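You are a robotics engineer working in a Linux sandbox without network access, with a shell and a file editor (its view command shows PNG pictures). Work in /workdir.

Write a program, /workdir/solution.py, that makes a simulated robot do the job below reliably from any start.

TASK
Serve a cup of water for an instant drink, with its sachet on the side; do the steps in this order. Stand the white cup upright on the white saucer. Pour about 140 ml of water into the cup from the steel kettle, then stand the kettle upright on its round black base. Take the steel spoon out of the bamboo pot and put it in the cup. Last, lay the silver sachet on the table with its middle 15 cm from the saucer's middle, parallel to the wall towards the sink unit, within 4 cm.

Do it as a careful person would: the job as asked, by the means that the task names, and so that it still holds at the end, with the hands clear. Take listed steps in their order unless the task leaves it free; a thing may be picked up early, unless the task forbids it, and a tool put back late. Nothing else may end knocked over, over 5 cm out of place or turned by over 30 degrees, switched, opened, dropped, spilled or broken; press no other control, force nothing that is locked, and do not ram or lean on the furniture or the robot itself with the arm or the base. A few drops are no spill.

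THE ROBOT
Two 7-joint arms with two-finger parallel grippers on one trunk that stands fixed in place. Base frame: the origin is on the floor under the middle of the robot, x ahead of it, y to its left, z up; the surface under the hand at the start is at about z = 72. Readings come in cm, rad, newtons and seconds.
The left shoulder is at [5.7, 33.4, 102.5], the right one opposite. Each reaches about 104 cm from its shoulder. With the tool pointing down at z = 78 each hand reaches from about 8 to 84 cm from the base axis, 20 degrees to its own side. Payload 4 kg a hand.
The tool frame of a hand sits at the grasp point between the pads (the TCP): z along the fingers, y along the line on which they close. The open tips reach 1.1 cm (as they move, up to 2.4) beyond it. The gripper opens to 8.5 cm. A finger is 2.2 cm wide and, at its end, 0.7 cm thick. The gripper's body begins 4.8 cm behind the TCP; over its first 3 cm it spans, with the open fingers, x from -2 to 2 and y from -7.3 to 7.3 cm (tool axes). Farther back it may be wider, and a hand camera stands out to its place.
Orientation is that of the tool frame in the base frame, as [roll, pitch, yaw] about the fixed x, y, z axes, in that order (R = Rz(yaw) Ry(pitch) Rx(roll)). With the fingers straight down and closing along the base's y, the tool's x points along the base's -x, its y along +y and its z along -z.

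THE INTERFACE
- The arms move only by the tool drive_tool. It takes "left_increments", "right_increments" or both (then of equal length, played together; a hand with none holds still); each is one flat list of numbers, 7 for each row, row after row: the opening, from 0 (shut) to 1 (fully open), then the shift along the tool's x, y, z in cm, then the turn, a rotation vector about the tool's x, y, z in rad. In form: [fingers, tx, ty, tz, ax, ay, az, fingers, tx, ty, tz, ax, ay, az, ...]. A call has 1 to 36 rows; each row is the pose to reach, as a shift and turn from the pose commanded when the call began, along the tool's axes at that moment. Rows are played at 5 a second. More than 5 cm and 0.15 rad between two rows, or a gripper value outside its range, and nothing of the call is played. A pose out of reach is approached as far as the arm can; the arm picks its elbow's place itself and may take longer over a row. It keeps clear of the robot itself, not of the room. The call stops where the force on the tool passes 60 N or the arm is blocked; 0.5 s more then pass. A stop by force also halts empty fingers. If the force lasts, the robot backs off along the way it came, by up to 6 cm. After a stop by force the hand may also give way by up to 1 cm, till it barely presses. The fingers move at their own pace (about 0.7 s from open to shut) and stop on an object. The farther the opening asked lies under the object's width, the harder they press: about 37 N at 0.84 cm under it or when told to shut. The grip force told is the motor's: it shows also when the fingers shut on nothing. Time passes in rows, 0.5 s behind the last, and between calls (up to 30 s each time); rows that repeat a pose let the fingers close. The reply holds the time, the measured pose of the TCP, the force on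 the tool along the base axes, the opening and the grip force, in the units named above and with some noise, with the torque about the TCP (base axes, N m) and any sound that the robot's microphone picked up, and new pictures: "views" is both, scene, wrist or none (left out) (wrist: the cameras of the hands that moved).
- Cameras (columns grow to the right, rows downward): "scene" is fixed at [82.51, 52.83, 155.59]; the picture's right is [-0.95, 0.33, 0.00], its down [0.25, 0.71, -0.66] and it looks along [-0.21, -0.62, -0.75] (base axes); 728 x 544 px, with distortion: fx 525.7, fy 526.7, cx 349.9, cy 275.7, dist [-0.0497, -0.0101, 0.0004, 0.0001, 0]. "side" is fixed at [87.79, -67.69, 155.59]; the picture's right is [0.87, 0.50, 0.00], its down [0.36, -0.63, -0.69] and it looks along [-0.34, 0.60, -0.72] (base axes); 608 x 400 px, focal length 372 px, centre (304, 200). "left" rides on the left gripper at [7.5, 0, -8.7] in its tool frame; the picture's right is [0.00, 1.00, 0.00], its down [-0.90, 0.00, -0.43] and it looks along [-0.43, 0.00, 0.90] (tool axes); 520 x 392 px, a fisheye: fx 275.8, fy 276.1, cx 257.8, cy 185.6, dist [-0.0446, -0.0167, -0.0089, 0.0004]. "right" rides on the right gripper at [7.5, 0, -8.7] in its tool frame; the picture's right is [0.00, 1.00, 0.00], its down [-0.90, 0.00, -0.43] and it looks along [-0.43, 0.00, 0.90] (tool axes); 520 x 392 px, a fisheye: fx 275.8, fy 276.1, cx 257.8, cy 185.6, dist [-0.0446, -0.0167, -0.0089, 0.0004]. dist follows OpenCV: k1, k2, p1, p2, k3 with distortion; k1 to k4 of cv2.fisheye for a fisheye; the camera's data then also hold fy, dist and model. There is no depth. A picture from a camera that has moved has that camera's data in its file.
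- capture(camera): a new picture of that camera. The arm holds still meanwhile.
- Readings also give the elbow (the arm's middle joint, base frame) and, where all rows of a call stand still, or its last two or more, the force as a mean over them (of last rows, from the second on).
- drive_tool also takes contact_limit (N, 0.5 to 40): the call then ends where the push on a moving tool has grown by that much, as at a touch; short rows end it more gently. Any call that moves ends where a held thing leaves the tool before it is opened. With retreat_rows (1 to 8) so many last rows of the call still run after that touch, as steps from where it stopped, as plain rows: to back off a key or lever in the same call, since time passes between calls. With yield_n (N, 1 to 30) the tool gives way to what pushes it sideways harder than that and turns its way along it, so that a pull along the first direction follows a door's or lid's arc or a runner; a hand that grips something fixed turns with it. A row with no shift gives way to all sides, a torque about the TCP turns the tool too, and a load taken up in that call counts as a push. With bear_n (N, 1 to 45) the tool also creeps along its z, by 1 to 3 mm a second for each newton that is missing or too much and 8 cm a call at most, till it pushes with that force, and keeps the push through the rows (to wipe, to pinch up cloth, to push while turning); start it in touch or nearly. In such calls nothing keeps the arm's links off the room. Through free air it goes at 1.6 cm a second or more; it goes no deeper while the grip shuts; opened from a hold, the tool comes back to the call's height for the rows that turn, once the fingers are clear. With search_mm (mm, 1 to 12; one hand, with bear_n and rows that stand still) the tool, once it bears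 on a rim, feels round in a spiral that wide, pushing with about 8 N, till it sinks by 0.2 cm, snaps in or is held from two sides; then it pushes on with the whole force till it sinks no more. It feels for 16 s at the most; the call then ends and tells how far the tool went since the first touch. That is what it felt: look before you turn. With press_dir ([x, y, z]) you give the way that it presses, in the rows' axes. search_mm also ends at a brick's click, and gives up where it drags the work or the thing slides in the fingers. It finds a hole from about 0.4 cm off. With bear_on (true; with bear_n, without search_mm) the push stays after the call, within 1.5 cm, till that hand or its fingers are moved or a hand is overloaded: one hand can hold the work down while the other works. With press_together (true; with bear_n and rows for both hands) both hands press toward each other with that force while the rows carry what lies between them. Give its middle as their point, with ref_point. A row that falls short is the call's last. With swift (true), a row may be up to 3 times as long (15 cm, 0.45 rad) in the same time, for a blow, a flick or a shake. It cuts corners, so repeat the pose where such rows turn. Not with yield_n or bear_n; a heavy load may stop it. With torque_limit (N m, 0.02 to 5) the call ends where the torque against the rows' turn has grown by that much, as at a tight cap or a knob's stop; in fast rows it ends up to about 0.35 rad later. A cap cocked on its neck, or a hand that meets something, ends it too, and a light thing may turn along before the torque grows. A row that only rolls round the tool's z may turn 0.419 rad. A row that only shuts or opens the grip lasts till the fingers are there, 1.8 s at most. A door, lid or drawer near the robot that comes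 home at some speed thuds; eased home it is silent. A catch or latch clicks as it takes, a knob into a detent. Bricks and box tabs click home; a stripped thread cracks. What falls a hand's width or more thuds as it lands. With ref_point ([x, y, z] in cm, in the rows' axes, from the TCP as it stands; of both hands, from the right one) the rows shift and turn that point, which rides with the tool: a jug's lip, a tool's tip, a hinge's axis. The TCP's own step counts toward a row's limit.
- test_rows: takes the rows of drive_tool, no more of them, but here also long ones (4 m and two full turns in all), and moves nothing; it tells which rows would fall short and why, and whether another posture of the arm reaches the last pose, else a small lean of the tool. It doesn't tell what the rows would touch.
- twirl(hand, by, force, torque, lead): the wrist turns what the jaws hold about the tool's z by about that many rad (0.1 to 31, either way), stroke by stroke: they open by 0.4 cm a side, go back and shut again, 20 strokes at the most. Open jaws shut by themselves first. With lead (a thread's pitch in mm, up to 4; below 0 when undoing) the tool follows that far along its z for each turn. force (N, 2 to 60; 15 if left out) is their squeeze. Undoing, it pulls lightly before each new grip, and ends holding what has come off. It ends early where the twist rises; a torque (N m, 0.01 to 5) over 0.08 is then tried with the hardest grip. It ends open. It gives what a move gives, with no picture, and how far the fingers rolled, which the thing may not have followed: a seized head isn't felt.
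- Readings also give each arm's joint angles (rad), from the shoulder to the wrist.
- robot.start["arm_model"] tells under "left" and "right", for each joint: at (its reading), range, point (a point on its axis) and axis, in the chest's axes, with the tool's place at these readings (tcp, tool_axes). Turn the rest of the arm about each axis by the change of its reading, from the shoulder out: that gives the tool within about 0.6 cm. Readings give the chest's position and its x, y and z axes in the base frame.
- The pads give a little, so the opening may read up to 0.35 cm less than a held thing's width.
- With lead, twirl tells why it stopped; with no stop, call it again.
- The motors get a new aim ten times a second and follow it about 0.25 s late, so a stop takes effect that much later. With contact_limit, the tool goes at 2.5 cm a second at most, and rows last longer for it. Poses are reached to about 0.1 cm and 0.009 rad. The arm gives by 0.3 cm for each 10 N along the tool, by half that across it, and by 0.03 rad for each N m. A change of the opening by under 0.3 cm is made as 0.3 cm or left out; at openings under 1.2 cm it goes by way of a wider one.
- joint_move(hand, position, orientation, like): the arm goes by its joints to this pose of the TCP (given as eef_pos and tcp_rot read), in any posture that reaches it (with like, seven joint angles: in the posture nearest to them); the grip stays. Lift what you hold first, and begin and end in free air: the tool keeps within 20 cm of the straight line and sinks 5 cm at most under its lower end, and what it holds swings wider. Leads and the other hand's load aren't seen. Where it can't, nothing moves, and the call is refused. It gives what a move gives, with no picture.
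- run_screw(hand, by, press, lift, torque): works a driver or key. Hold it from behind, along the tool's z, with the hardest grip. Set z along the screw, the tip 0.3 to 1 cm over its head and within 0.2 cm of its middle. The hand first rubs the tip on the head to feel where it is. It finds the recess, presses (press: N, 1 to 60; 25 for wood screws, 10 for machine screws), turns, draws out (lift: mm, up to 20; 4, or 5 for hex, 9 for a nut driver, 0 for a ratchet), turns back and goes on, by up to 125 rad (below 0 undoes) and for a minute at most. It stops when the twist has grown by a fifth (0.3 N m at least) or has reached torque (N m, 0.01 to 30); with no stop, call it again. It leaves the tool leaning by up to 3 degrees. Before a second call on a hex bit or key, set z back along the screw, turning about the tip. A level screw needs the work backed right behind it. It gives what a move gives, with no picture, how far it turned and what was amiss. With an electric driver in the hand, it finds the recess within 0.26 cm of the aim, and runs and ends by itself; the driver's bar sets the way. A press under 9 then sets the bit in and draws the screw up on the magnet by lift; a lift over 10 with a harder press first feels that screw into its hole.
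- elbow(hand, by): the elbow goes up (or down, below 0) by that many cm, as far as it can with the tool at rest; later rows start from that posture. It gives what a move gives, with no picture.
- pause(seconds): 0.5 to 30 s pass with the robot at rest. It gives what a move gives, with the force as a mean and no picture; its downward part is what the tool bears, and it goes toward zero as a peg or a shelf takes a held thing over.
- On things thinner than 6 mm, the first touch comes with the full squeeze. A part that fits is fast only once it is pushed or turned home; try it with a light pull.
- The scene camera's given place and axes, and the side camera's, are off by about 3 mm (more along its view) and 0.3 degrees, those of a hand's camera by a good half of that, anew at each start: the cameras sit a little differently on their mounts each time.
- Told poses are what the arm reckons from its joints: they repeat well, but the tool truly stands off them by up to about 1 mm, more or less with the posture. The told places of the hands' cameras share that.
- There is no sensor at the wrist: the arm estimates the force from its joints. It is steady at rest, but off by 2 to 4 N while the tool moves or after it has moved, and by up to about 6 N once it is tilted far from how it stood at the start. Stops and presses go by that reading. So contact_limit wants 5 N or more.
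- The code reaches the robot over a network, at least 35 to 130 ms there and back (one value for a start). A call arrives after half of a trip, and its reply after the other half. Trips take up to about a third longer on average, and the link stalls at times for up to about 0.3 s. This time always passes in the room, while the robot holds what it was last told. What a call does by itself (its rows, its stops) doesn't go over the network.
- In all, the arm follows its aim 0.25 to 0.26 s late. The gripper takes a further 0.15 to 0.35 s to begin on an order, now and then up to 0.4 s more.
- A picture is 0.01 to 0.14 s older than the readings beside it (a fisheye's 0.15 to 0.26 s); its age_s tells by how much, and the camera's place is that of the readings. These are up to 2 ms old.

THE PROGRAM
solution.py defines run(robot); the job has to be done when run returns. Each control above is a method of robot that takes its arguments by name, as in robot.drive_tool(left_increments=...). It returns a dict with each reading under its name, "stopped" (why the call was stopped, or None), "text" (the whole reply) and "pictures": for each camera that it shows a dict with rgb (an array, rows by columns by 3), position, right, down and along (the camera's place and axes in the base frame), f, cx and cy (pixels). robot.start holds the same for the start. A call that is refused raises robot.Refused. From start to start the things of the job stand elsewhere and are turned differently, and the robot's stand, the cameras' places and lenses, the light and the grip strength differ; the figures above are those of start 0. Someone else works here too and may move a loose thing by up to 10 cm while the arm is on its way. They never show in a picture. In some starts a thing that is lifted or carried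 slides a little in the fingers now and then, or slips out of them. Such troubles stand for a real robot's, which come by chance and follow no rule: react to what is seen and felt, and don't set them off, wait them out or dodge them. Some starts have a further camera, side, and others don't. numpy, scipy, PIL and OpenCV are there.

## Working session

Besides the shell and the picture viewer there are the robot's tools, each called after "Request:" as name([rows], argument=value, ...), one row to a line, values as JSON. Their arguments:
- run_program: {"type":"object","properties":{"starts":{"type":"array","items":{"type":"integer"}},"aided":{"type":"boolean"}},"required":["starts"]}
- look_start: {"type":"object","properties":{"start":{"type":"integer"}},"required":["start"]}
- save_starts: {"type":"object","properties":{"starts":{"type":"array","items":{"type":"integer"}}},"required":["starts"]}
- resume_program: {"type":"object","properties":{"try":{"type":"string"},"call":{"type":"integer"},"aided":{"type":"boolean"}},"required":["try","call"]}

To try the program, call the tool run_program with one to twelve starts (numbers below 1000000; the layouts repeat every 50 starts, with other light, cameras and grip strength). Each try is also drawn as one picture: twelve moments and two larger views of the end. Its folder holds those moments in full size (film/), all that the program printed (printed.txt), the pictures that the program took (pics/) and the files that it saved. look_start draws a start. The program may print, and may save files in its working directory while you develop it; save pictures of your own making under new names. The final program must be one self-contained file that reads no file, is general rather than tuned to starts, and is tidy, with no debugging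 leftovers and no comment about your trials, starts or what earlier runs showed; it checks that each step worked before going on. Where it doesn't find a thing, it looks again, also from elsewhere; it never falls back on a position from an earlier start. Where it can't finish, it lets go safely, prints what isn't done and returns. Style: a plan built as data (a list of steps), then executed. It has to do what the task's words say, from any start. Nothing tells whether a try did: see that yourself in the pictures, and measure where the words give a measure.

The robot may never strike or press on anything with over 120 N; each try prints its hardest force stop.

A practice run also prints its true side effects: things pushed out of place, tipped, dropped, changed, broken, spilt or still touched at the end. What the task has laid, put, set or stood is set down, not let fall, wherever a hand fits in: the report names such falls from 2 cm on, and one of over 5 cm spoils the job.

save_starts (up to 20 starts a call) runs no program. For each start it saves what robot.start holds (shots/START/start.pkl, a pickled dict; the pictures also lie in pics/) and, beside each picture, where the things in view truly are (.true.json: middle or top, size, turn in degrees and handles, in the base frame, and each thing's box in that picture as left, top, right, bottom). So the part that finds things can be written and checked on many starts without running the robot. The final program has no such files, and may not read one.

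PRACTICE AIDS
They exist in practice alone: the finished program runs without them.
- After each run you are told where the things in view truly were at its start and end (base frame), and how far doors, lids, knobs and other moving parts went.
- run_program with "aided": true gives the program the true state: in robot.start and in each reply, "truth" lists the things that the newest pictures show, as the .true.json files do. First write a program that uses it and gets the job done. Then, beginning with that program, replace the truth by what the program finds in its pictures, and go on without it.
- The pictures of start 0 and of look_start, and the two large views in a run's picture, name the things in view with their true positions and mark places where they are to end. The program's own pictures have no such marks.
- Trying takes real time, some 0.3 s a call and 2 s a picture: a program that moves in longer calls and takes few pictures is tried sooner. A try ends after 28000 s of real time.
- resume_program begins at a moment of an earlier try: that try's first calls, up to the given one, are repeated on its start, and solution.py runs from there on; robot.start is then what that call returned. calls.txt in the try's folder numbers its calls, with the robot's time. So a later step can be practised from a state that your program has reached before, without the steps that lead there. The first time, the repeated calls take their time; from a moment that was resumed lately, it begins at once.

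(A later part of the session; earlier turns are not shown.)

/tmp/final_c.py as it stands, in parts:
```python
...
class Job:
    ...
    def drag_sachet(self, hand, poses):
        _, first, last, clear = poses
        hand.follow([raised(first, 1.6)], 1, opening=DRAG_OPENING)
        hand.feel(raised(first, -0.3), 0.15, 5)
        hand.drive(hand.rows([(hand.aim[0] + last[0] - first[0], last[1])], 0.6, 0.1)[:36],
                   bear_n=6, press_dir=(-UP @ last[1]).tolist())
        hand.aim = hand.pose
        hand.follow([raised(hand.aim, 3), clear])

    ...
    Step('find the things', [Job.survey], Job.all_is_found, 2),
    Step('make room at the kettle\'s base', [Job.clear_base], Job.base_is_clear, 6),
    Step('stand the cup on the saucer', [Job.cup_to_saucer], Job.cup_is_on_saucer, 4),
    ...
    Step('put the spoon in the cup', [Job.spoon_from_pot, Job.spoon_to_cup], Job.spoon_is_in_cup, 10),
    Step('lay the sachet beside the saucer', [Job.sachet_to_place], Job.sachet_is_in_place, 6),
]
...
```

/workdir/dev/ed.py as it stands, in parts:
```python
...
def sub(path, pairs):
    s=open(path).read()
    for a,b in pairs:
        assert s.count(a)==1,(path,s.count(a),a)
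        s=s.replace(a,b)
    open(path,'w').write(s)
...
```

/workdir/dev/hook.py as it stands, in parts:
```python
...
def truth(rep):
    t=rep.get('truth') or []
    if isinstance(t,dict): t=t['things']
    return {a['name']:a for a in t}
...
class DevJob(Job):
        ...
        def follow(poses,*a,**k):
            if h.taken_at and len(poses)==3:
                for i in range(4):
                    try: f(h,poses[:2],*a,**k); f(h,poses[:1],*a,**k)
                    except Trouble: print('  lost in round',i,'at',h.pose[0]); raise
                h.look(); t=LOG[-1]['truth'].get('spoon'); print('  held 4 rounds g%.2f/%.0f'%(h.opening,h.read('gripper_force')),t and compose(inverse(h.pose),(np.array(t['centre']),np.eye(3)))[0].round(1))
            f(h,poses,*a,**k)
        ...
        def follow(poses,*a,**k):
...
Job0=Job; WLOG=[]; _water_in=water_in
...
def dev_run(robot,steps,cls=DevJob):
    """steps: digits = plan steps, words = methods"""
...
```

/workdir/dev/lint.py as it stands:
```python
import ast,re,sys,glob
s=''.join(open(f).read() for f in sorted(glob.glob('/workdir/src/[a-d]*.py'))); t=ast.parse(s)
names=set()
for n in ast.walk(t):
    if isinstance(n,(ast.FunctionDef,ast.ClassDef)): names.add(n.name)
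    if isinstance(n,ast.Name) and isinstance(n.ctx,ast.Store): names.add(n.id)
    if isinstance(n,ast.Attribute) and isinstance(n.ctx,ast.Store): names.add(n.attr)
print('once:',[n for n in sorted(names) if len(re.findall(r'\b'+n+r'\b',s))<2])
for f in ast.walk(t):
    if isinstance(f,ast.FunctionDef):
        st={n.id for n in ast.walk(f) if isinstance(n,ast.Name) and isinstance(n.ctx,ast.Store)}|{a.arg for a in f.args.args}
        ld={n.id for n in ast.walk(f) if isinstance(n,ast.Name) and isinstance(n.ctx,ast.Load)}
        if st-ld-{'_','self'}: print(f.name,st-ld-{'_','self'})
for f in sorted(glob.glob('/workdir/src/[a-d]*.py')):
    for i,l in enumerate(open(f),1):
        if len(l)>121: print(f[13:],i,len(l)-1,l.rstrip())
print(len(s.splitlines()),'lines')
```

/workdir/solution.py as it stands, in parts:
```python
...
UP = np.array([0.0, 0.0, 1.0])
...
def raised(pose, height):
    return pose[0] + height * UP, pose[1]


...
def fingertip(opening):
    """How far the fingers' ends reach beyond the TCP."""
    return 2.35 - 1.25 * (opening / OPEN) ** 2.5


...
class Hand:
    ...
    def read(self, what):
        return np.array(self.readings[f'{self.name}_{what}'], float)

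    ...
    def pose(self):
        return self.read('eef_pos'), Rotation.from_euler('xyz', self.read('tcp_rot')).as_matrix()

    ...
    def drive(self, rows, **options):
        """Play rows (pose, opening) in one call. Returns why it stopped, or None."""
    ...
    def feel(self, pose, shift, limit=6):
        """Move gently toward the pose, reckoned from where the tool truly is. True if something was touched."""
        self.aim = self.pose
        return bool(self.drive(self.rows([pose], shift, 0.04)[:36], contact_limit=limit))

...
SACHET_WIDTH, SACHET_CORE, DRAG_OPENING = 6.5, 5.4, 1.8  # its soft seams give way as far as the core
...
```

View /tmp/v.png

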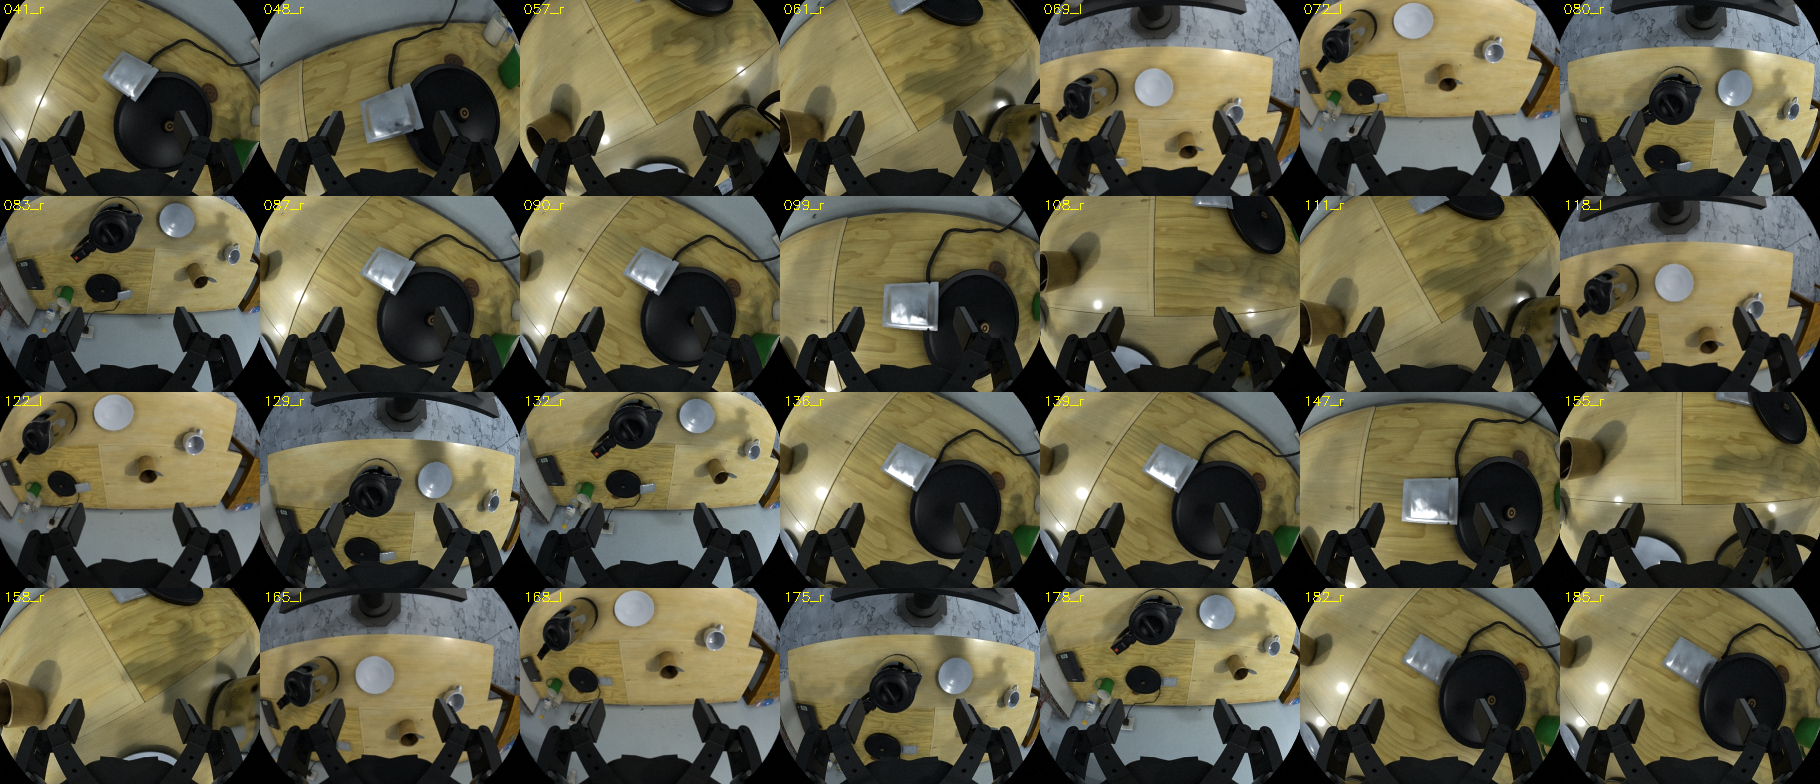

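```bash
cd /workdir; cat > dev/e32.py <<'E'
np.set_printoptions(precision=2,suppress=True,linewidth=200)
class J2(DevJob):
    def drag_sachet(self, hand, poses):
        _, first, last, clear = poses
        def show(tag):
            t=truth(hand.robot.capture(camera=hand.name)).get('drink sachet'); tip=hand.pose[0]+fingertip(DRAG_OPENING)*hand.pose[1][:,2]
            print(' ',tag,'tip',tip,'F',hand.read('force'),t and (t['centre'],t['yaw'],t['tilt'],t['foot_top_z']))
        print('drag',last[0]-first[0],'z axis',first[1][:,2],'believed',self.things['sachet'].place)
        hand.follow([raised(first, 1.6)], 1, opening=DRAG_OPENING); show('over')
        r=hand.feel(raised(first, -0.3), 0.15, 5); show('touch %s'%r)
        rows=hand.rows([(hand.aim[0] + last[0] - first[0], last[1])], 0.6, 0.1)[:36]
        for part in (rows[:4],rows[4:9],rows[9:]):
            dz=hand.pose[0][2]-part[0][0][0][2]; hand.aim=hand.pose
            hand.drive([(raised(p,dz),o) for p,o in part], bear_n=6, press_dir=(-UP @ last[1]).tolist()); show('drag')
        hand.aim = hand.pose
        hand.follow([raised(hand.aim, 3), clear]); raise SystemError
def run(robot):
    dev_run(robot,['0','1'],J2)
E
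cat src/[a-d]*.py dev/hook.py dev/e32.py > solution.py
```

```text
(no output)
```

Request:
run_program(starts=[40], aided=true)

```text
start 40: the program ran to its end; ended at 96 s after 52 calls; force stops 0; side effects: none; picture: runs/059_start40/film.png
truly, at the start (base frame, cm): cup middle [60.2, 39.4, 75.0], turned 166.0 degrees; saucer middle [51.2, 6.5, 72.9], turned -90.0 degrees; electric kettle middle [52.9, -19.1, 82.9], turned -59.0 degrees; kettle base top [87.7, -25.2, 73.6], turned -17.0 degrees; spoon middle [73.7, 21.1, 79.9], turned 142.0 degrees; drink sachet middle [92.0, -14.2, 73.4], turned 173.0 degrees; pale worktable top top [72.7, -9.0, 72.0], turned -90.0 degrees; kettle lid middle [51.1, -16.1, 92.6], turned to -0.0 degrees (shut 0.0, open 78.0); kettle switch middle [56.5, -25.3, 93.7], turned to 0.0 degrees (shut 0.0, open 14.0); bamboo pot middle [75.0, 20.0, 77.0], turned -90.0 degrees
truly, at the end (base frame, cm): cup middle [60.2, 39.4, 75.0], turned 166.0 degrees; saucer middle [51.2, 6.5, 72.9], turned -90.0 degrees; electric kettle middle [52.9, -19.1, 82.9], turned -59.0 degrees; kettle base top [87.7, -25.2, 73.6], turned -17.0 degrees; spoon middle [73.7, 21.1, 79.9], turned 142.0 degrees; drink sachet middle [90.6, -12.8, 73.2], turned 175.0 degrees; pale worktable top top [72.7, -9.0, 72.0], turned -90.0 degrees; kettle lid middle [51.1, -16.1, 92.6], turned to -0.0 degrees (shut 0.0, open 78.0); bamboo pot middle [75.0, 20.0, 77.0], turned -90.0 degrees; tear strip middle [90.3, -16.6, 74.6], turned 175.0 degrees; kettle switch middle [56.5, -25.3, 93.7], turned to 0.0 degrees (shut 0.0, open 14.0); kettle base middle [87.7, -25.2, 73.2], turned -17.0 degrees; kettle base cord middle [103.2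, -26.4, 74.9]
truly, parts that move: kettle lid turns from 0 (shut) to 78 (open) degrees: -0 at the start, -0 to -0 on the way, -0 at the end; kettle switch turns from 0 (shut) to 14 (open) degrees: 0 at the start, 0 to 0 on the way, 0 at the end
drag [-17.32  10.     0.  ] z axis [ 0.72 -0.26 -0.64] believed [ 91.9  -15.09  72.  ]
  over tip [ 91.8  -14.99  75.41] F [-0.2 -0.1 -0.8] ([92.1, -14.2, 73.4], 173.0, 68, [71.6, 75.2])
  touch True tip [ 91.87 -14.9   75.32] F [-0.1  0.2 -0.3] ([92.2, -14.0, 73.5], 175.0, 70, [71.6, 75.4])
  drag tip [ 89.82 -13.79  74.63] F [ 1.1 -1.   1.1] ([91.4, -13.5, 73.8], 178.0, 73, [71.6, 76.0])
  drag tip [ 87.2  -12.35  73.56] F [ 0.6 -2.  -2.3] ([90.6, -12.8, 73.2], 175.0, 71, [71.6, 74.8])
  drag tip [75.05 -5.1  72.82] F [ 4.2 -4.5  5.8] ([90.6, -12.8, 73.2], 175.0, 71, [71.6, 74.8])
Traceback (most recent call last):
  File "solution.py", line 1656, in dev_run
    if not carry_out(job,st): raise Trouble('step failed')
           ~~~~~~~~~^^^^^^^^
  File "solution.py", line 1436, in carry_out
    action(job)
    ~~~~~~^^^^^
  File "solution.py", line 1403, in clear_base
    self.move_sachet([place for place in places if all(apart(place, at) > room for at, room in taken)][:6:2])
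    ~~~~~~~~~~~~~~~~^^^^^^^^^^^^^^^^^^^^^^^^^^^^^^^^^^^^^^^^^^^^^^^^^^^^^^^^^^^^^^^^^^^^^^^^^^^^^^^^^^^^^^^^^
  File "solution.py", line 1393, in move_sachet
    move(hand, way.poses)
    ~~~~^^^^^^^^^^^^^^^^^
  File "solution.py", line 1679, in drag_sachet
    hand.follow([raised(hand.aim, 3), clear]); raise SystemError
                                               ^^^^^^^^^^^^^^^^^
SystemError
```

```bash
cd /workdir; export OMP_NUM_THREADS=1; cp /tmp/final_c.py solution.py; cat src/[a-d]*.py | cmp - /tmp/final_c.py && echo "src = final_c"; rm -rf /tmp/src_c; cp -r src /tmp/src_c; python3 - <<'E'
exec(open('/workdir/dev/ed.py').read())
sub('/workdir/src/d_job.py',[("""        hand.drive(hand.rows([(hand.aim[0] + last[0] - first[0], last[1])], 0.6, 0.1)[:36],
                   bear_n=6, press_dir=(-UP @ last[1]).tolist())
""","""        press = [(hand.aim, DRAG_OPENING)] * 9  # the push has to build up before the pull begins
        pull = hand.rows([(hand.aim[0] + last[0] - first[0], last[1])], 0.75, 0.1)
        hand.drive((press + pull)[:36], bear_n=6, press_dir=(-UP @ last[1]).tolist())
"""),("Job.base_is_clear, 6)","Job.base_is_clear, 10)"),("Job.sachet_is_in_place, 6)","Job.sachet_is_in_place, 10)")])
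E
python3 dev/lint.py
cat > dev/e33.py <<'E'
np.set_printoptions(precision=2,suppress=True,linewidth=200)
class J2(DevJob):
    def drag_sachet(self, hand, poses):
        def where():
            t=truth(hand.robot.capture(camera=hand.name)).get('drink sachet') or truth(hand.robot.capture(camera='scene')).get('drink sachet')
            return t and np.array(t['centre'])
        a=where(); Job0.drag_sachet(self,hand,poses); b=where()
        print('drag planned',(poses[2][0]-poses[1][0])[:2],'from',a,'got',None if a is None or b is None else (b-a)[:2])
def run(robot):
    dev_run(robot,['0','1'],J2)
E
cat src/[a-d]*.py dev/hook.py dev/e33.py > solution.py
```

```text
src = final_c
once: ['run']
1457 lines
```

Request:
run_program(starts=[40,140,19,26], aided=true)

```text
start 40: the program ran to its end; ended at 253 s after 136 calls; force stops 0; side effects: none; picture: runs/060_start40/film.png
truly, at the start (base frame, cm): cup middle [60.2, 39.4, 75.0], turned 166.0 degrees; saucer middle [51.2, 6.5, 72.9], turned -90.0 degrees; electric kettle middle [52.9, -19.1, 82.9], turned -59.0 degrees; kettle base top [87.7, -25.2, 73.6], turned -17.0 degrees; spoon middle [73.7, 21.1, 79.9], turned 142.0 degrees; drink sachet middle [92.0, -14.2, 73.4], turned 173.0 degrees; pale worktable top top [72.7, -9.0, 72.0], turned -90.0 degrees; kettle lid middle [51.1, -16.1, 92.6], turned to -0.0 degrees (shut 0.0, open 78.0); kettle switch middle [56.5, -25.3, 93.7], turned to 0.0 degrees (shut 0.0, open 14.0); bamboo pot middle [75.0, 20.0, 77.0], turned -90.0 degrees
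truly, at the end (base frame, cm): cup middle [60.2, 39.4, 75.0], turned 166.0 degrees; saucer middle [51.2, 6.5, 72.9], turned -90.0 degrees; electric kettle middle [52.9, -19.1, 82.9], turned -59.0 degrees; kettle base top [87.7, -25.2, 73.6], turned -17.0 degrees; spoon middle [73.7, 21.1, 79.9], turned 142.0 degrees; drink sachet middle [72.0, -1.2, 72.5], turned 177.0 degrees; pale worktable top top [72.7, -9.0, 72.0], turned -90.0 degrees; tear strip middle [71.8, -5.3, 72.5], turned 177.0 degrees; kettle lid middle [51.1, -16.1, 92.6], turned to -0.0 degrees (shut 0.0, open 78.0); bamboo pot middle [75.0, 20.0, 77.0], turned -90.0 degrees; kettle switch middle [56.5, -25.3, 93.7], turned to 0.0 degrees (shut 0.0, open 14.0); kettle base middle [87.7, -25.2, 73.2], turned -17.0 degrees
truly, parts that move: kettle lid turns from 0 (shut) to 78 (open) degrees: -0 at the start, -0 to -0 on the way, -0 at the end; kettle switch turns from 0 (shut) to 14 (open) degrees: 0 at the start, 0 to 0 on the way, 0 at the end
drag planned [-17.32  10.  ] from [ 92.  -14.2  73.4] got [-1.4  1.6]
  see#9 sachet off inf sc 0.16 err 30.2 17
  see#10 sachet off inf sc 0.23 err 30.0 41
drag planned [-17.32  10.  ] from [ 90.6 -12.6  73.1] got [-1.1  1.3]
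  see#18 sachet off inf sc 0.20 err 31.5 17
  see#19 sachet off inf sc 0.16 err 29.0 87
drag planned [-17.32  10.  ] from [ 89.5 -11.3  72.5] got [-17.5  10.1]

start 140: the program ran to its end; ended at 239 s after 133 calls; force stops 0; side effects: none; picture: runs/060_start140/film.png
truly, at the start (base frame, cm): cup middle [60.2, 39.4, 75.0], turned 166.0 degrees; saucer middle [51.2, 6.5, 72.9], turned -90.0 degrees; electric kettle middle [52.9, -19.1, 82.9], turned -59.0 degrees; kettle base top [87.7, -25.2, 73.6], turned -17.0 degrees; spoon middle [73.7, 21.1, 79.9], turned 142.0 degrees; drink sachet middle [92.0, -14.2, 73.4], turned 173.0 degrees; pale worktable top top [72.7, -9.0, 72.0], turned -90.0 degrees; kettle lid middle [51.1, -16.1, 92.6], turned to -0.0 degrees (shut 0.0, open 78.0); kettle switch middle [56.5, -25.3, 93.7], turned to 0.0 degrees (shut 0.0, open 14.0); bamboo pot middle [75.0, 20.0, 77.0], turned -90.0 degrees
truly, at the end (base frame, cm): cup middle [60.2, 39.4, 75.0], turned 166.0 degrees; saucer middle [51.2, 6.5, 72.9], turned -90.0 degrees; electric kettle middle [52.9, -19.1, 82.9], turned -59.0 degrees; kettle base top [87.7, -25.2, 73.6], turned -17.0 degrees; spoon middle [73.7, 21.1, 79.9], turned 142.0 degrees; drink sachet middle [71.2, -1.3, 72.5], turned -179.0 degrees; pale worktable top top [72.7, -9.0, 72.0], turned -90.0 degrees; tear strip middle [71.3, -5.4, 72.5], turned -179.0 degrees; kettle lid middle [51.1, -16.1, 92.6], turned to -0.0 degrees (shut 0.0, open 78.0); bamboo pot middle [75.0, 20.0, 77.0], turned -90.0 degrees; kettle switch middle [56.5, -25.3, 93.7], turned to 0.0 degrees (shut 0.0, open 14.0); kettle base middle [87.7, -25.2, 73.2], turned -17.0 degrees
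truly, parts that move: kettle lid turns from 0 (shut) to 78 (open) degrees: -0 at the start, -0 to -0 on the way, -0 at the end; kettle switch turns from 0 (shut) to 14 (open) degrees: 0 at the start, 0 to 0 on the way, 0 at the end
drag planned [-17.32  10.  ] from [ 92.  -14.2  73.4] got [-1.4  1.5]
  see#9 sachet off inf sc 0.19 err 30.5 15
  see#10 sachet off inf sc 0.23 err 28.6 8
drag planned [-17.32  10.  ] from [ 90.6 -12.7  73.2] got [-1.9  1.4]
  see#18 sachet off inf sc 0.22 err 31.1 44
  see#19 sachet off inf sc 0.15 err 28.4 89
drag planned [-17.32  10.  ] from [ 88.7 -11.3  72.5] got [-17.5  10. ]

start 19: the program ran to its end; ended at 101 s after 51 calls; force stops 0; side effects: none; picture: runs/060_start19/film.png
truly, at the start (base frame, cm): cup middle [63.2, 36.0, 75.0], turned -9.0 degrees; saucer middle [57.6, 16.9, 72.9], turned -90.0 degrees; electric kettle middle [57.7, -35.1, 82.9], turned -169.0 degrees; kettle base top [91.1, -29.9, 73.6], turned -138.0 degrees; spoon middle [73.7, 16.1, 79.9], turned 142.0 degrees; drink sachet middle [96.4, -10.6, 72.5], turned -142.0 degrees; pale worktable top top [72.7, -14.0, 72.0], turned -90.0 degrees; kettle switch middle [50.7, -36.5, 93.7], turned to 0.0 degrees (shut 0.0, open 14.0); kettle lid middle [61.1, -34.4, 92.6], turned to -0.0 degrees (shut 0.0, open 78.0)
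truly, at the end (base frame, cm): cup middle [63.2, 36.0, 75.0], turned -9.0 degrees; saucer middle [57.6, 16.9, 72.9], turned -90.0 degrees; electric kettle middle [57.7, -35.1, 82.9], turned -169.0 degrees; kettle base top [91.1, -29.9, 73.6], turned -138.0 degrees; spoon middle [73.7, 16.1, 79.9], turned 142.0 degrees; drink sachet middle [76.5, -7.2, 72.5], turned -142.0 degrees; pale worktable top top [72.7, -14.0, 72.0], turned -90.0 degrees; tear strip middle [79.1, -10.4, 72.5], turned -142.0 degrees; kettle lid middle [61.1, -34.4, 92.6], turned to -0.0 degrees (shut 0.0, open 78.0); kettle base middle [91.1, -29.9, 73.2], turned -138.0 degrees; bamboo pot middle [75.0, 15.0, 77.0], turned -90.0 degrees; kettle switch middle [50.7, -36.5, 93.7], turned to 0.0 degrees (shut 0.0, open 14.0); kettle base cord middle [104.6, -40.7, 74.2]; mug middle [88.0, -52.0, 76.7], turned -150.0 degrees
truly, parts that move: kettle switch turns from 0 (shut) to 14 (open) degrees: 0 at the start, 0 to 0 on the way, 0 at the end; kettle lid turns from 0 (shut) to 78 (open) degrees: -0 at the start, -0 to -0 on the way, -0 at the end
drag planned [-19.7    3.47] from [ 96.4 -10.6  72.5] got [-19.9   3.4]

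start 26: the program ran to its end; ended at 93 s after 48 calls; force stops 0; side effects: none; picture: runs/060_start26/film.png
truly, at the start (base frame, cm): cup middle [44.2, 36.3, 75.0], turned 19.0 degrees; saucer middle [54.2, -4.3, 72.9], turned -90.0 degrees; electric kettle middle [52.0, -42.2, 82.9], turned -106.0 degrees; kettle base top [96.0, -23.7, 73.6], turned -132.0 degrees; spoon middle [73.7, 16.1, 79.9], turned 142.0 degrees; drink sachet middle [93.5, -8.9, 72.5], turned 155.0 degrees; pale worktable top top [72.8, -14.0, 72.0], turned -90.0 degrees; kettle lid middle [53.0, -38.9, 92.6], turned to -0.0 degrees (shut 0.0, open 78.0); kettle switch middle [50.0, -49.1, 93.7], turned to 0.0 degrees (shut 0.0, open 14.0); bamboo pot middle [75.0, 15.0, 77.0], turned -90.0 degrees
truly, at the end (base frame, cm): cup middle [44.2, 36.3, 75.0], turned 19.0 degrees; saucer middle [54.2, -4.3, 72.9], turned -90.0 degrees; electric kettle middle [52.0, -42.2, 82.9], turned -106.0 degrees; kettle base top [96.0, -23.7, 73.6], turned -132.0 degrees; spoon middle [73.7, 16.1, 79.9], turned 142.0 degrees; drink sachet middle [76.3, 0.9, 72.5], turned 155.0 degrees; pale worktable top top [72.8, -14.0, 72.0], turned -90.0 degrees; tear strip middle [74.5, -2.8, 72.5], turned 155.0 degrees; bamboo pot middle [75.0, 15.0, 77.0], turned -90.0 degrees; kettle base middle [96.0, -23.7, 73.2], turned -132.0 degrees; kettle lid middle [53.0, -38.9, 92.6], turned to -0.0 degrees (shut 0.0, open 78.0)
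truly, parts that move: kettle lid turns from 0 (shut) to 78 (open) degrees: -0 at the start, -0 to -0 on the way, -0 at the end; kettle switch turns from 0 (shut) to 14 (open) degrees: 0 at the start, 0 to 0 on the way, 0 at the end
drag planned [-17.32  10.  ] from [93.5 -8.9 72.5] got [-17.2   9.8]
```

```bash
cd /workdir && cat src/[a-d]*.py > solution.py && cp solution.py /tmp/final_d.py && python3 dev/lint.py; wc -l solution.py; diff /tmp/final_c.py solution.py
```

```text
once: ['run']
1457 lines
1457 solution.py
1376,1377c1376,1378
<         hand.drive(hand.rows([(hand.aim[0] + last[0] - first[0], last[1])], 0.6, 0.1)[:36],
<                    bear_n=6, press_dir=(-UP @ last[1]).tolist())
---
>         press = [(hand.aim, DRAG_OPENING)] * 9  # the push has to build up before the pull begins
>         pull = hand.rows([(hand.aim[0] + last[0] - first[0], last[1])], 0.75, 0.1)
>         hand.drive((press + pull)[:36], bear_n=6, press_dir=(-UP @ last[1]).tolist())
1422c1423
<     Step('make room at the kettle\'s base', [Job.clear_base], Job.base_is_clear, 6),
---
>     Step('make room at the kettle\'s base', [Job.clear_base], Job.base_is_clear, 10),
1427c1428
<     Step('lay the sachet beside the saucer', [Job.sachet_to_place], Job.sachet_is_in_place, 6),
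---
>     Step('lay the sachet beside the saucer', [Job.sachet_to_place], Job.sachet_is_in_place, 10),
```

```bash
cd /workdir && cat solution.py | sed -n 1,420p
```

```text
"""Serve a cup of water on its saucer, with a spoon in it and a drink sachet beside it.

Lengths are in cm and angles in rad. A pose is a pair (place, rotation matrix) in the base frame.
"""
from collections import namedtuple
from itertools import product

import cv2
import numpy as np
from scipy.spatial.transform import Rotation

TABLE = 72.0
TALLEST = 24.0  # nothing on the table stands higher
UP = np.array([0.0, 0.0, 1.0])
DEG = np.pi / 180


class Trouble(Exception):
    """A step could not go on as planned."""


# ---------------------------------------------------------------- geometry

def unit(v):
    return np.asarray(v, float) / np.linalg.norm(v)


def toward(heading):
    return np.array([np.cos(heading), np.sin(heading), 0.0])


def heading_of(v):
    return np.arctan2(v[1], v[0])


def wrap(angle):
    return (angle + np.pi) % (2 * np.pi) - np.pi


def apart(a, b):
    return np.hypot(a[0] - b[0], a[1] - b[1])


def turn(vector):
    return Rotation.from_rotvec(vector).as_matrix()


def turn_vector(matrix):
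    return Rotation.from_matrix(matrix).as_rotvec()


def frame(z, x):
    """The rotation with this z axis, and its x axis as near to x as it can be."""
    z = unit(z)
    x = unit(x - np.dot(x, z) * z)
    return np.column_stack([x, np.cross(z, x), z])


def compose(a, b):
    return a[0] + a[1] @ b[0], a[1] @ b[1]


def inverse(pose):
    return -pose[1].T @ pose[0], pose[1].T


def raised(pose, height):
    return pose[0] + height * UP, pose[1]


def backed(pose, length):
    return pose[0] - length * pose[1][:, 2], pose[1]


def steps_between(a, b, shift, angle):
    return max(1, int(np.ceil(max(np.linalg.norm(b[0] - a[0]) / shift,
                                  np.linalg.norm(turn_vector(a[1].T @ b[1])) / angle) - 1e-6)))


def between(a, b, count):
    """Even steps from pose a, which is left out, to pose b."""
    parts = np.arange(1, count + 1)[:, None] / count
    return list(zip(a[0] + parts * (b[0] - a[0]), a[1] @ turn(parts * turn_vector(a[1].T @ b[1]))))


# ---------------------------------------------------------------- arms

OPEN = 8.5
CAMERA = (np.array([7.5, 0.0, -8.7]), frame([-0.43, 0.0, 0.903], np.array([1.0, 0.0, 0.0])))
# Balls (x, y, z, radius) round the gripper's body, its camera and the wrist, in the tool frame.
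WRIST_BALLS = np.array([[0, 0, -7.5, 2.9], [0, 0, -11.5, 4.3], [0, 0, -16, 4.7], [0, 0, -21, 4.7],
                        [0, 0, -26, 4.9], [0, 0, -31, 5.3], [7.3, 0, -10.2, 2.7], [-5, 0, -11, 2.5],
                        [6, 2.2, -17.5, 2.6], [6, -2.2, -17.5, 2.6]])
# Upright cylinders (x, y, radius, top) round the robot's own stand.
STAND = [(0, 0, 4, 200), (6, 33, 5.5, 108), (6, -33, 5.5, 108)] + [(4, y, 13, 74) for y in range(-36, 37, 9)]
SHELF = (23, 133)  # how far the wall shelf stands out, and the height of its underside
EASY_TORQUE = 33  # N m; with a tenth more the shoulder gives way
HOME = np.array([-1.0, 0.4, -0.9, 1.55, 0.35, 1.4, 1.3])  # joint angles with the hand high and to its own side
USUAL_JOINTS = [-1.6, 0.1, -2.0, 0.8, -1.0, 0.8, -2.7], [0.6, 1.8, 0.6, 2.0, 1.0, 1.8, 2.7]  # from, to

Way = namedtuple('Way', 'cost poses label', defaults=[None])


def fingertip(opening):
    """How far the fingers' ends reach beyond the TCP."""
    return 2.35 - 1.25 * (opening / OPEN) ** 2.5


def finger_balls(opening):
    half = opening / 2
    side = [[0, half + 0.4, 0.6, 1.2], [0, half + 0.8, -1.5, 1.4], [0, half + 1.4, -3.8, 1.7],
            [0, 3.6 + 0.35 * half, -6.5, 2.1]]
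    return np.vstack([side, np.multiply(side, [1, -1, 1, 1])])


def gap_to(posts, centres, radii):
    """The least gap between upright cylinders (x, y, radius, top) and each set of balls."""
    x, y, radius, top = np.array(posts, float).T
    side, above = np.hypot(centres[..., :1] - x, centres[..., 1:2] - y) - radius, centres[..., 2:] - top
    gap = np.hypot(np.maximum(side, 0), np.maximum(above, 0)) + np.minimum(np.maximum(side, above), 0)
    return (gap - radii[:, None]).min((1, 2))


class Chain:
    """Kinematics of one arm, for many postures at once."""

    def __init__(self, start, name):
        model, chest = start['arm_model'][name], np.array(start['chest position'])
        self.zero = np.array(model['at'])
        self.points = np.array(model['point']) + chest
        self.axes = np.array([unit(axis) for axis in model['axis']])
        self.tcp = np.array(model['tcp']) + chest
        self.tool = Rotation.from_matrix(np.transpose(model['tool_axes'])).as_matrix()
        self.low, self.high = np.array(model['range']).T
        self.low[[1, 3]] = -0.6, 0.25  # keep away from leaning back and from a straight elbow

    def forward(self, q):
        """Tool places and rotations, and the joints' points and axes."""
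        rot, shift = np.tile(np.eye(3), (len(q), 1, 1)), np.zeros((len(q), 3))
        points, axes = np.empty((len(q), 7, 3)), np.empty((len(q), 7, 3))
        for i in range(7):
            points[:, i], axes[:, i] = rot @ self.points[i] + shift, rot @ self.axes[i]
            rot = rot @ turn(np.outer(q[:, i] - self.zero[i], self.axes[i]))
            shift = points[:, i] - rot @ self.points[i]
        return rot @ self.tcp + shift, rot @ self.tool, points, axes

    def approach(self, q, place, rot, rounds):
        """Least-motion steps toward a pose, as the arm's controller takes them; also the miss in cm."""
        for left in range(rounds, -1, -1):
            at, facing, points, axes = self.forward(q)
            error = np.hstack([(place - at) / 100, turn_vector(rot @ facing.transpose(0, 2, 1))])
            if not left:
                return q, np.linalg.norm(error * [100, 100, 100, 30, 30, 30], axis=1)
            jac = np.concatenate([np.cross(axes, at[:, None] - points) / 100, axes], 2)
            for _ in range(2):
                gram = jac.transpose(0, 2, 1) @ jac + 2e-4 * np.eye(6)
                step = (jac @ np.linalg.solve(gram, error[..., None]))[..., 0]
                jac[((q <= self.low) & (step < 0)) | ((q >= self.high) & (step > 0))] = 0
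            q = np.clip(q + step / np.maximum(1, np.abs(step).max(1, keepdims=True) / 0.4), self.low, self.high)

    def strain(self, q, weight):
        """The torque in N m on the shoulder from the arm itself and a weight (x, y, z, kg) in the tool frame."""
        at, facing, points, axes = self.forward(q)
        masses = [(1.92, points[:, 3]), (2.1, points[:, 5]), (1.07, at), (weight[3], at + facing @ weight[:3])]
        moment = sum(kilos * (place - points[:, 1]) for kilos, place in masses)
        return 0.0981 * np.abs(np.cross(moment, axes[:, 1])[:, 2])

    def balls(self, q, on_tool):
        """Centres and radii of balls round the arm (the upper arm's come first) and round on_tool."""
        at, facing, points, _ = self.forward(q)
        parts = np.linspace(0, 1, 5)[None, :, None]
        shoulder, elbow, wrist = (points[:, i, None] for i in (1, 3, 5))
        links = [(shoulder + parts * (elbow - shoulder))[:, 2:], (elbow + parts * (wrist - elbow))[:, 1:4]]
        tool = at[:, None] + on_tool[:, :3] @ facing.transpose(0, 2, 1)
        return np.concatenate(links + [tool], 1), np.r_[[5.5] * 3, [5.0] * 3, on_tool[:, 3]]


class Hand:
    """One arm with its gripper and camera: plans ways through the room and drives along them."""

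    def __init__(self, robot, name, readings, room):
        self.robot, self.name, self.readings, self.room = robot, name, readings, room
        self.chain = Chain(robot.start, name)
        self.random = np.random.default_rng(0)
        self.other = None
        self.load = np.zeros((0, 4))
        self.asked, self.aim, self.taken_at = OPEN, self.pose, None

    def read(self, what):
        return np.array(self.readings[f'{self.name}_{what}'], float)

    @property
    def pose(self):
        return self.read('eef_pos'), Rotation.from_euler('xyz', self.read('tcp_rot')).as_matrix()

    @property
    def joints(self):
        return self.read('joint angles')

    @property
    def opening(self):
        return float(self.read('opening'))

    def call(self, control, **arguments):
        try:
            reply = getattr(self.robot, control)(**arguments)
        except self.robot.Refused as refusal:
            raise Trouble(f'{control} was refused: {refusal}') from None
        self.readings.update(reply)
        return reply

    def look(self):
        return Picture(self.call('capture', camera=self.name)['pictures'][self.name], self.pose, self.opening)

    # planning

    def clearance(self, q, near=(), taken=None, opening=OPEN, load=None):
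        """The least gap to the room and the rest of the robot.

        Fingers and load may touch the things named in near, and the thing named by taken is left out.
        """
        load = self.load if load is None else load
        centres, radii = self.chain.balls(q, np.vstack([WRIST_BALLS, finger_balls(opening), load]))
        body = 6 + len(WRIST_BALLS)
        gaps = [gap_to(STAND, centres[:, 3:], radii[3:]) - 1, self.room.gap(centres, radii, (taken, *near)),
                self.room.gap(centres[:, :body], radii[:body], [taken]),
                (centres[..., 2] - radii)[:, :body if near or taken else None].min(1) - self.room.floor]
        theirs, sizes = self.other.chain.balls(self.other.joints[None],
                                               np.vstack([WRIST_BALLS, finger_balls(OPEN), self.other.load]))
        squares = (centres ** 2).sum(2)[..., None] + (theirs[0] ** 2).sum(1) - 2 * centres @ theirs[0].T
        gaps.append((np.sqrt(np.maximum(squares, 0)) - radii[:, None] - sizes).min((1, 2)) - 3)
        return np.min(gaps, 0)

    def rate(self, q, paths, burden=None, **room):
        """Follow paths (as many poses each) from the postures q: the cost of each, infinite if it can't be done.

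        A burden is a pair: the indices of some poses, and the weight that the arm has to hold up there.
        """
        counts = [max(steps_between(path[i], path[i + 1], 6, 0.25) for path in paths) for i in range(len(paths[0]) - 1)]
        fine = [[path[0]] + [pose for i, n in enumerate(counts) for pose in between(path[i], path[i + 1], n)]
                for path in paths]
        each = len(q) // len(paths)
        miss, strain, gap, margin, wrist = (np.full(len(q), value) for value in (0, 0, np.inf, np.inf, np.inf))
        for index, poses in enumerate(zip(*fine)):
            place, rot = (np.repeat(part, each, 0) for part in zip(*poses))
            q, error = self.chain.approach(q, place, rot, 3)
            miss, gap = np.maximum(miss, error), np.minimum(gap, self.clearance(q, **room))
            margin = np.c_[margin, q - self.chain.low, self.chain.high - q].min(1)
            wrist = np.minimum(wrist, q[:, 5])
            if burden and index in np.cumsum([0] + counts)[burden[0]]:
                strain = np.maximum(strain, self.chain.strain(q, burden[1]))
        cost = (0.5 * np.maximum(0, 3 - gap) ** 2 + 25 * np.maximum(0, 0.3 - margin) ** 2
                + 6 * np.clip(0.5 - wrist, 0, 1) + 0.5 * np.maximum(0, strain - EASY_TORQUE) ** 2)
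        return np.where((miss < 0.3) & (gap > 0.2), cost, np.inf)

    def rank(self, ways, **room):
        """Triples (cost, way, first posture) of the ways that the arm can follow, the best first."""
        ways = [way for way in ways if np.isfinite(way.cost)]
        if not ways:
            return []
        tries = max(6, 240 // len(ways))
        seeds = self.random.uniform(*USUAL_JOINTS, (len(ways), tries, 7))
        seeds[:, 0] = self.joints
        place, rot = (np.repeat(part, tries, 0) for part in zip(*(way.poses[0] for way in ways)))
        q = self.chain.approach(np.clip(seeds.reshape(-1, 7), self.chain.low, self.chain.high), place, rot, 25)[0]
        cost = self.rate(q, [way.poses for way in ways], **room) + np.repeat([way.cost for way in ways], tries)
        cost += 0.25 * np.linalg.norm(q - self.joints, axis=1)
        return [(cost[i], ways[i // tries], q[i]) for i in np.argsort(cost) if np.isfinite(cost[i])]

    def route(self, goal):
        """Postures that lead to the goal along clear straight lines in joint space, or None."""
        start = self.joints
        need = min(2.0, self.clearance(np.array([start, goal])).min() - 0.3)
        parts = np.linspace(0, 1, 16)[:, None]
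        detours = self.random.normal(0, 1, (150, 7)) * self.random.uniform(0.1, 0.7, (150, 1))
        vias = np.clip((start + goal) / 2 + detours, self.chain.low + 0.1, self.chain.high - 0.1)
        vias = sorted(vias, key=lambda via: np.linalg.norm(via - start) + np.linalg.norm(goal - via))
        for via in [(start + goal) / 2] + vias:
            line = np.vstack([start + parts * (via - start), via + parts * (goal - via)])
            if self.clearance(line).min() > need:
                return [via, goal]
        return None

    def begin(self, ways, **room):
        """Go by the joints to the first pose of the best way, and return that way."""
        for _, way, q in self.rank(ways, **room)[:6]:
            route = self.route(q)
            if route:
                self.travel(route)
                self.follow([way.poses[0]])
                return way
        raise Trouble(f'the {self.name} arm finds no clear way')

    def choose(self, ways, **room):
        """The best of the ways that lead on from the present pose."""
        costs = self.rate(np.tile(self.joints, (len(ways), 1)), [[self.aim] + way.poses for way in ways], **room)
        costs += [way.cost for way in ways]
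        if not np.isfinite(costs.min()):
            raise Trouble(f'the {self.name} arm finds no clear way on')
        return ways[int(np.argmin(costs))]

    # moving

    def set_joints(self, q):
        place, rot = (part[0] for part in self.chain.forward(q[None])[:2])
        reply = self.call('joint_move', hand=self.name, position=place.tolist(), like=q.tolist(),
                          orientation=Rotation.from_matrix(rot).as_euler('xyz').tolist())
        self.aim = self.pose
        if reply['stopped']:
            raise Trouble(f'the {self.name} arm was stopped on its way')

    def travel(self, route):
        """Drive the tool along the route if the arm would keep near its postures, else move the joints themselves."""
        ends = [self.joints] + route
        line = np.vstack([np.linspace(a, b, 2 + int(np.abs(b - a).max() / 0.05))[1:] for a, b in zip(ends, route)])
        poses, kept = list(zip(*self.chain.forward(line)[:2])), [self.aim]
        for pose, then in zip(poses, poses[1:]):
            if steps_between(kept[-1], then, 4.5, 0.14) > 1:
                kept.append(pose)
        kept = kept[1:] + poses[-1:]
        track = [(self.joints[None], [0])]
        for pose in kept:
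            track.append(self.chain.approach(track[-1][0], *pose, 4))
        track, miss = (np.concatenate(part) for part in zip(*track))
        smooth = miss.max() < 0.5 and np.abs(np.diff(track, axis=0)).max() < 0.4
        if (smooth and np.abs(track[-1] - route[-1]).max() < 0.7
                and self.clearance(track).min() > min(1.5, self.clearance(line).min() - 0.3)):
            self.follow(kept, 4.6, 0.145)
            route = route[-1:]
        for goal in route:
            change = np.abs(goal - self.joints).max()
            if change > 0.15:
                for q in np.linspace(self.joints, goal, 2 + int(change))[1:]:
                    self.set_joints(q)

    def drive(self, rows, **options):
        """Play rows (pose, opening) in one call. Returns why it stopped, or None."""
        to_tool, numbers = inverse(self.aim), []
        for pose, opening in rows:
            shift, rot = compose(to_tool, pose)
            numbers += [min(1.0, max(0.0, opening / OPEN)), *shift, *turn_vector(rot)]
        options[f'{self.name}_increments'] = [float(number) for number in numbers]
        stopped = self.call('drive_tool', **options)['stopped']
        self.aim, self.asked = rows[-1]
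        if stopped or steps_between(self.aim, self.pose, 1.2, 0.15) > 1:
            self.aim = self.pose
            return stopped or 'fell short'
        return None

    def rows(self, poses, shift, angle, opening=None):
        opening = self.asked if opening is None else opening
        return [(pose, opening) for a, b in zip([self.aim] + poses, poses)
                for pose in between(a, b, steps_between(a, b, shift, angle))]

    def follow(self, poses, shift=3.0, angle=0.1, opening=None):
        """Move the tool through the poses, in steps of at most shift and angle."""
        rows = self.rows(poses, shift, angle, opening)
        for first in range(0, len(rows), 36):
            stopped = self.drive(rows[first:first + 36])
            if stopped:
                raise Trouble(f'{self.name} hand: {stopped}')

    def feel(self, pose, shift, limit=6):
        """Move gently toward the pose, reckoned from where the tool truly is. True if something was touched."""
        self.aim = self.pose
        return bool(self.drive(self.rows([pose], shift, 0.04)[:36], contact_limit=limit))

    def enclose(self, pose):
        """Bring the open fingers round a thing."""
        if self.feel(pose, 0.8, 8) and np.linalg.norm(self.pose[0] - pose[0]) > 0.5:
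            raise Trouble(f'the {self.name} fingers met something')

    def grip(self, opening):
        """Move the fingers alone. A stop halts them, so the order is then given once more."""
        if self.drive([(self.aim, opening)]):
            self.drive([(self.aim, opening)])

    def squeeze(self, opening, thinnest, thickest):
        self.grip(opening)
        if not thinnest < self.opening < thickest or self.read('gripper_force') < 2:
            raise Trouble(f'the {self.name} fingers closed to {self.opening:.1f} cm')
        self.taken_at = self.aim

    def release(self, opening):
        self.grip(opening)
        self.taken_at = None

    def let_go(self):
        """Put what the fingers still hold back where they took it, and draw the hand away."""
        if self.taken_at and self.opening > 0.25 and self.read('gripper_force') > 1:
            lift = max(2.0, self.aim[0][2] - self.taken_at[0][2])
            self.follow([raised(self.aim, 1), raised(self.taken_at, lift + 1)], 2)
            self.feel(raised(self.taken_at, 2), 0.8, 20)  # firmly enough to right a thing that has turned
            self.feel(self.taken_at, 0.3)
        self.release(min(OPEN, self.opening + 2))
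        if self.aim[0][2] < TABLE + TALLEST:
            self.drive(self.rows([backed(self.aim, 7), raised(backed(self.aim, 7), 4)], 1.5, 0.1))

    def go_home(self):
        if np.abs(self.joints - HOME).max() < 0.2:
            return
        route = self.route(HOME)
        if not route:
            raise Trouble(f'the {self.name} arm finds no clear way home')
        self.travel(route)


# ---------------------------------------------------------------- seeing

Thing = namedtuple('Thing', 'place heading', defaults=[0.0])  # the middle of its foot, and the way its x axis points
# Points in a thing's frame where a cue holds. With normals they lie on an outline, outside which it does not hold.
Part = namedtuple('Part', 'cue weight points normals', defaults=[None])

# Heights over the cup's foot, and its inner radius there.
CUP_INSIDE = np.array([[0.7, 2.8], [1.2, 3.0], [1.5, 3.25], [2.0, 3.5], [3.0, 3.85], [4.5, 4.12], [6.0, 4.25]])
# Points along the middle of the kettle's handle.
HANDLE = np.array([[13.4, 0, 8.6], [13.8, 0, 10.4], [13.9, 0, 12.2], [13.8, 0, 14], [13.5, 0, 16], [12.6, 0, 17.9]])


def ring(centre, radii, heights, angles):
```

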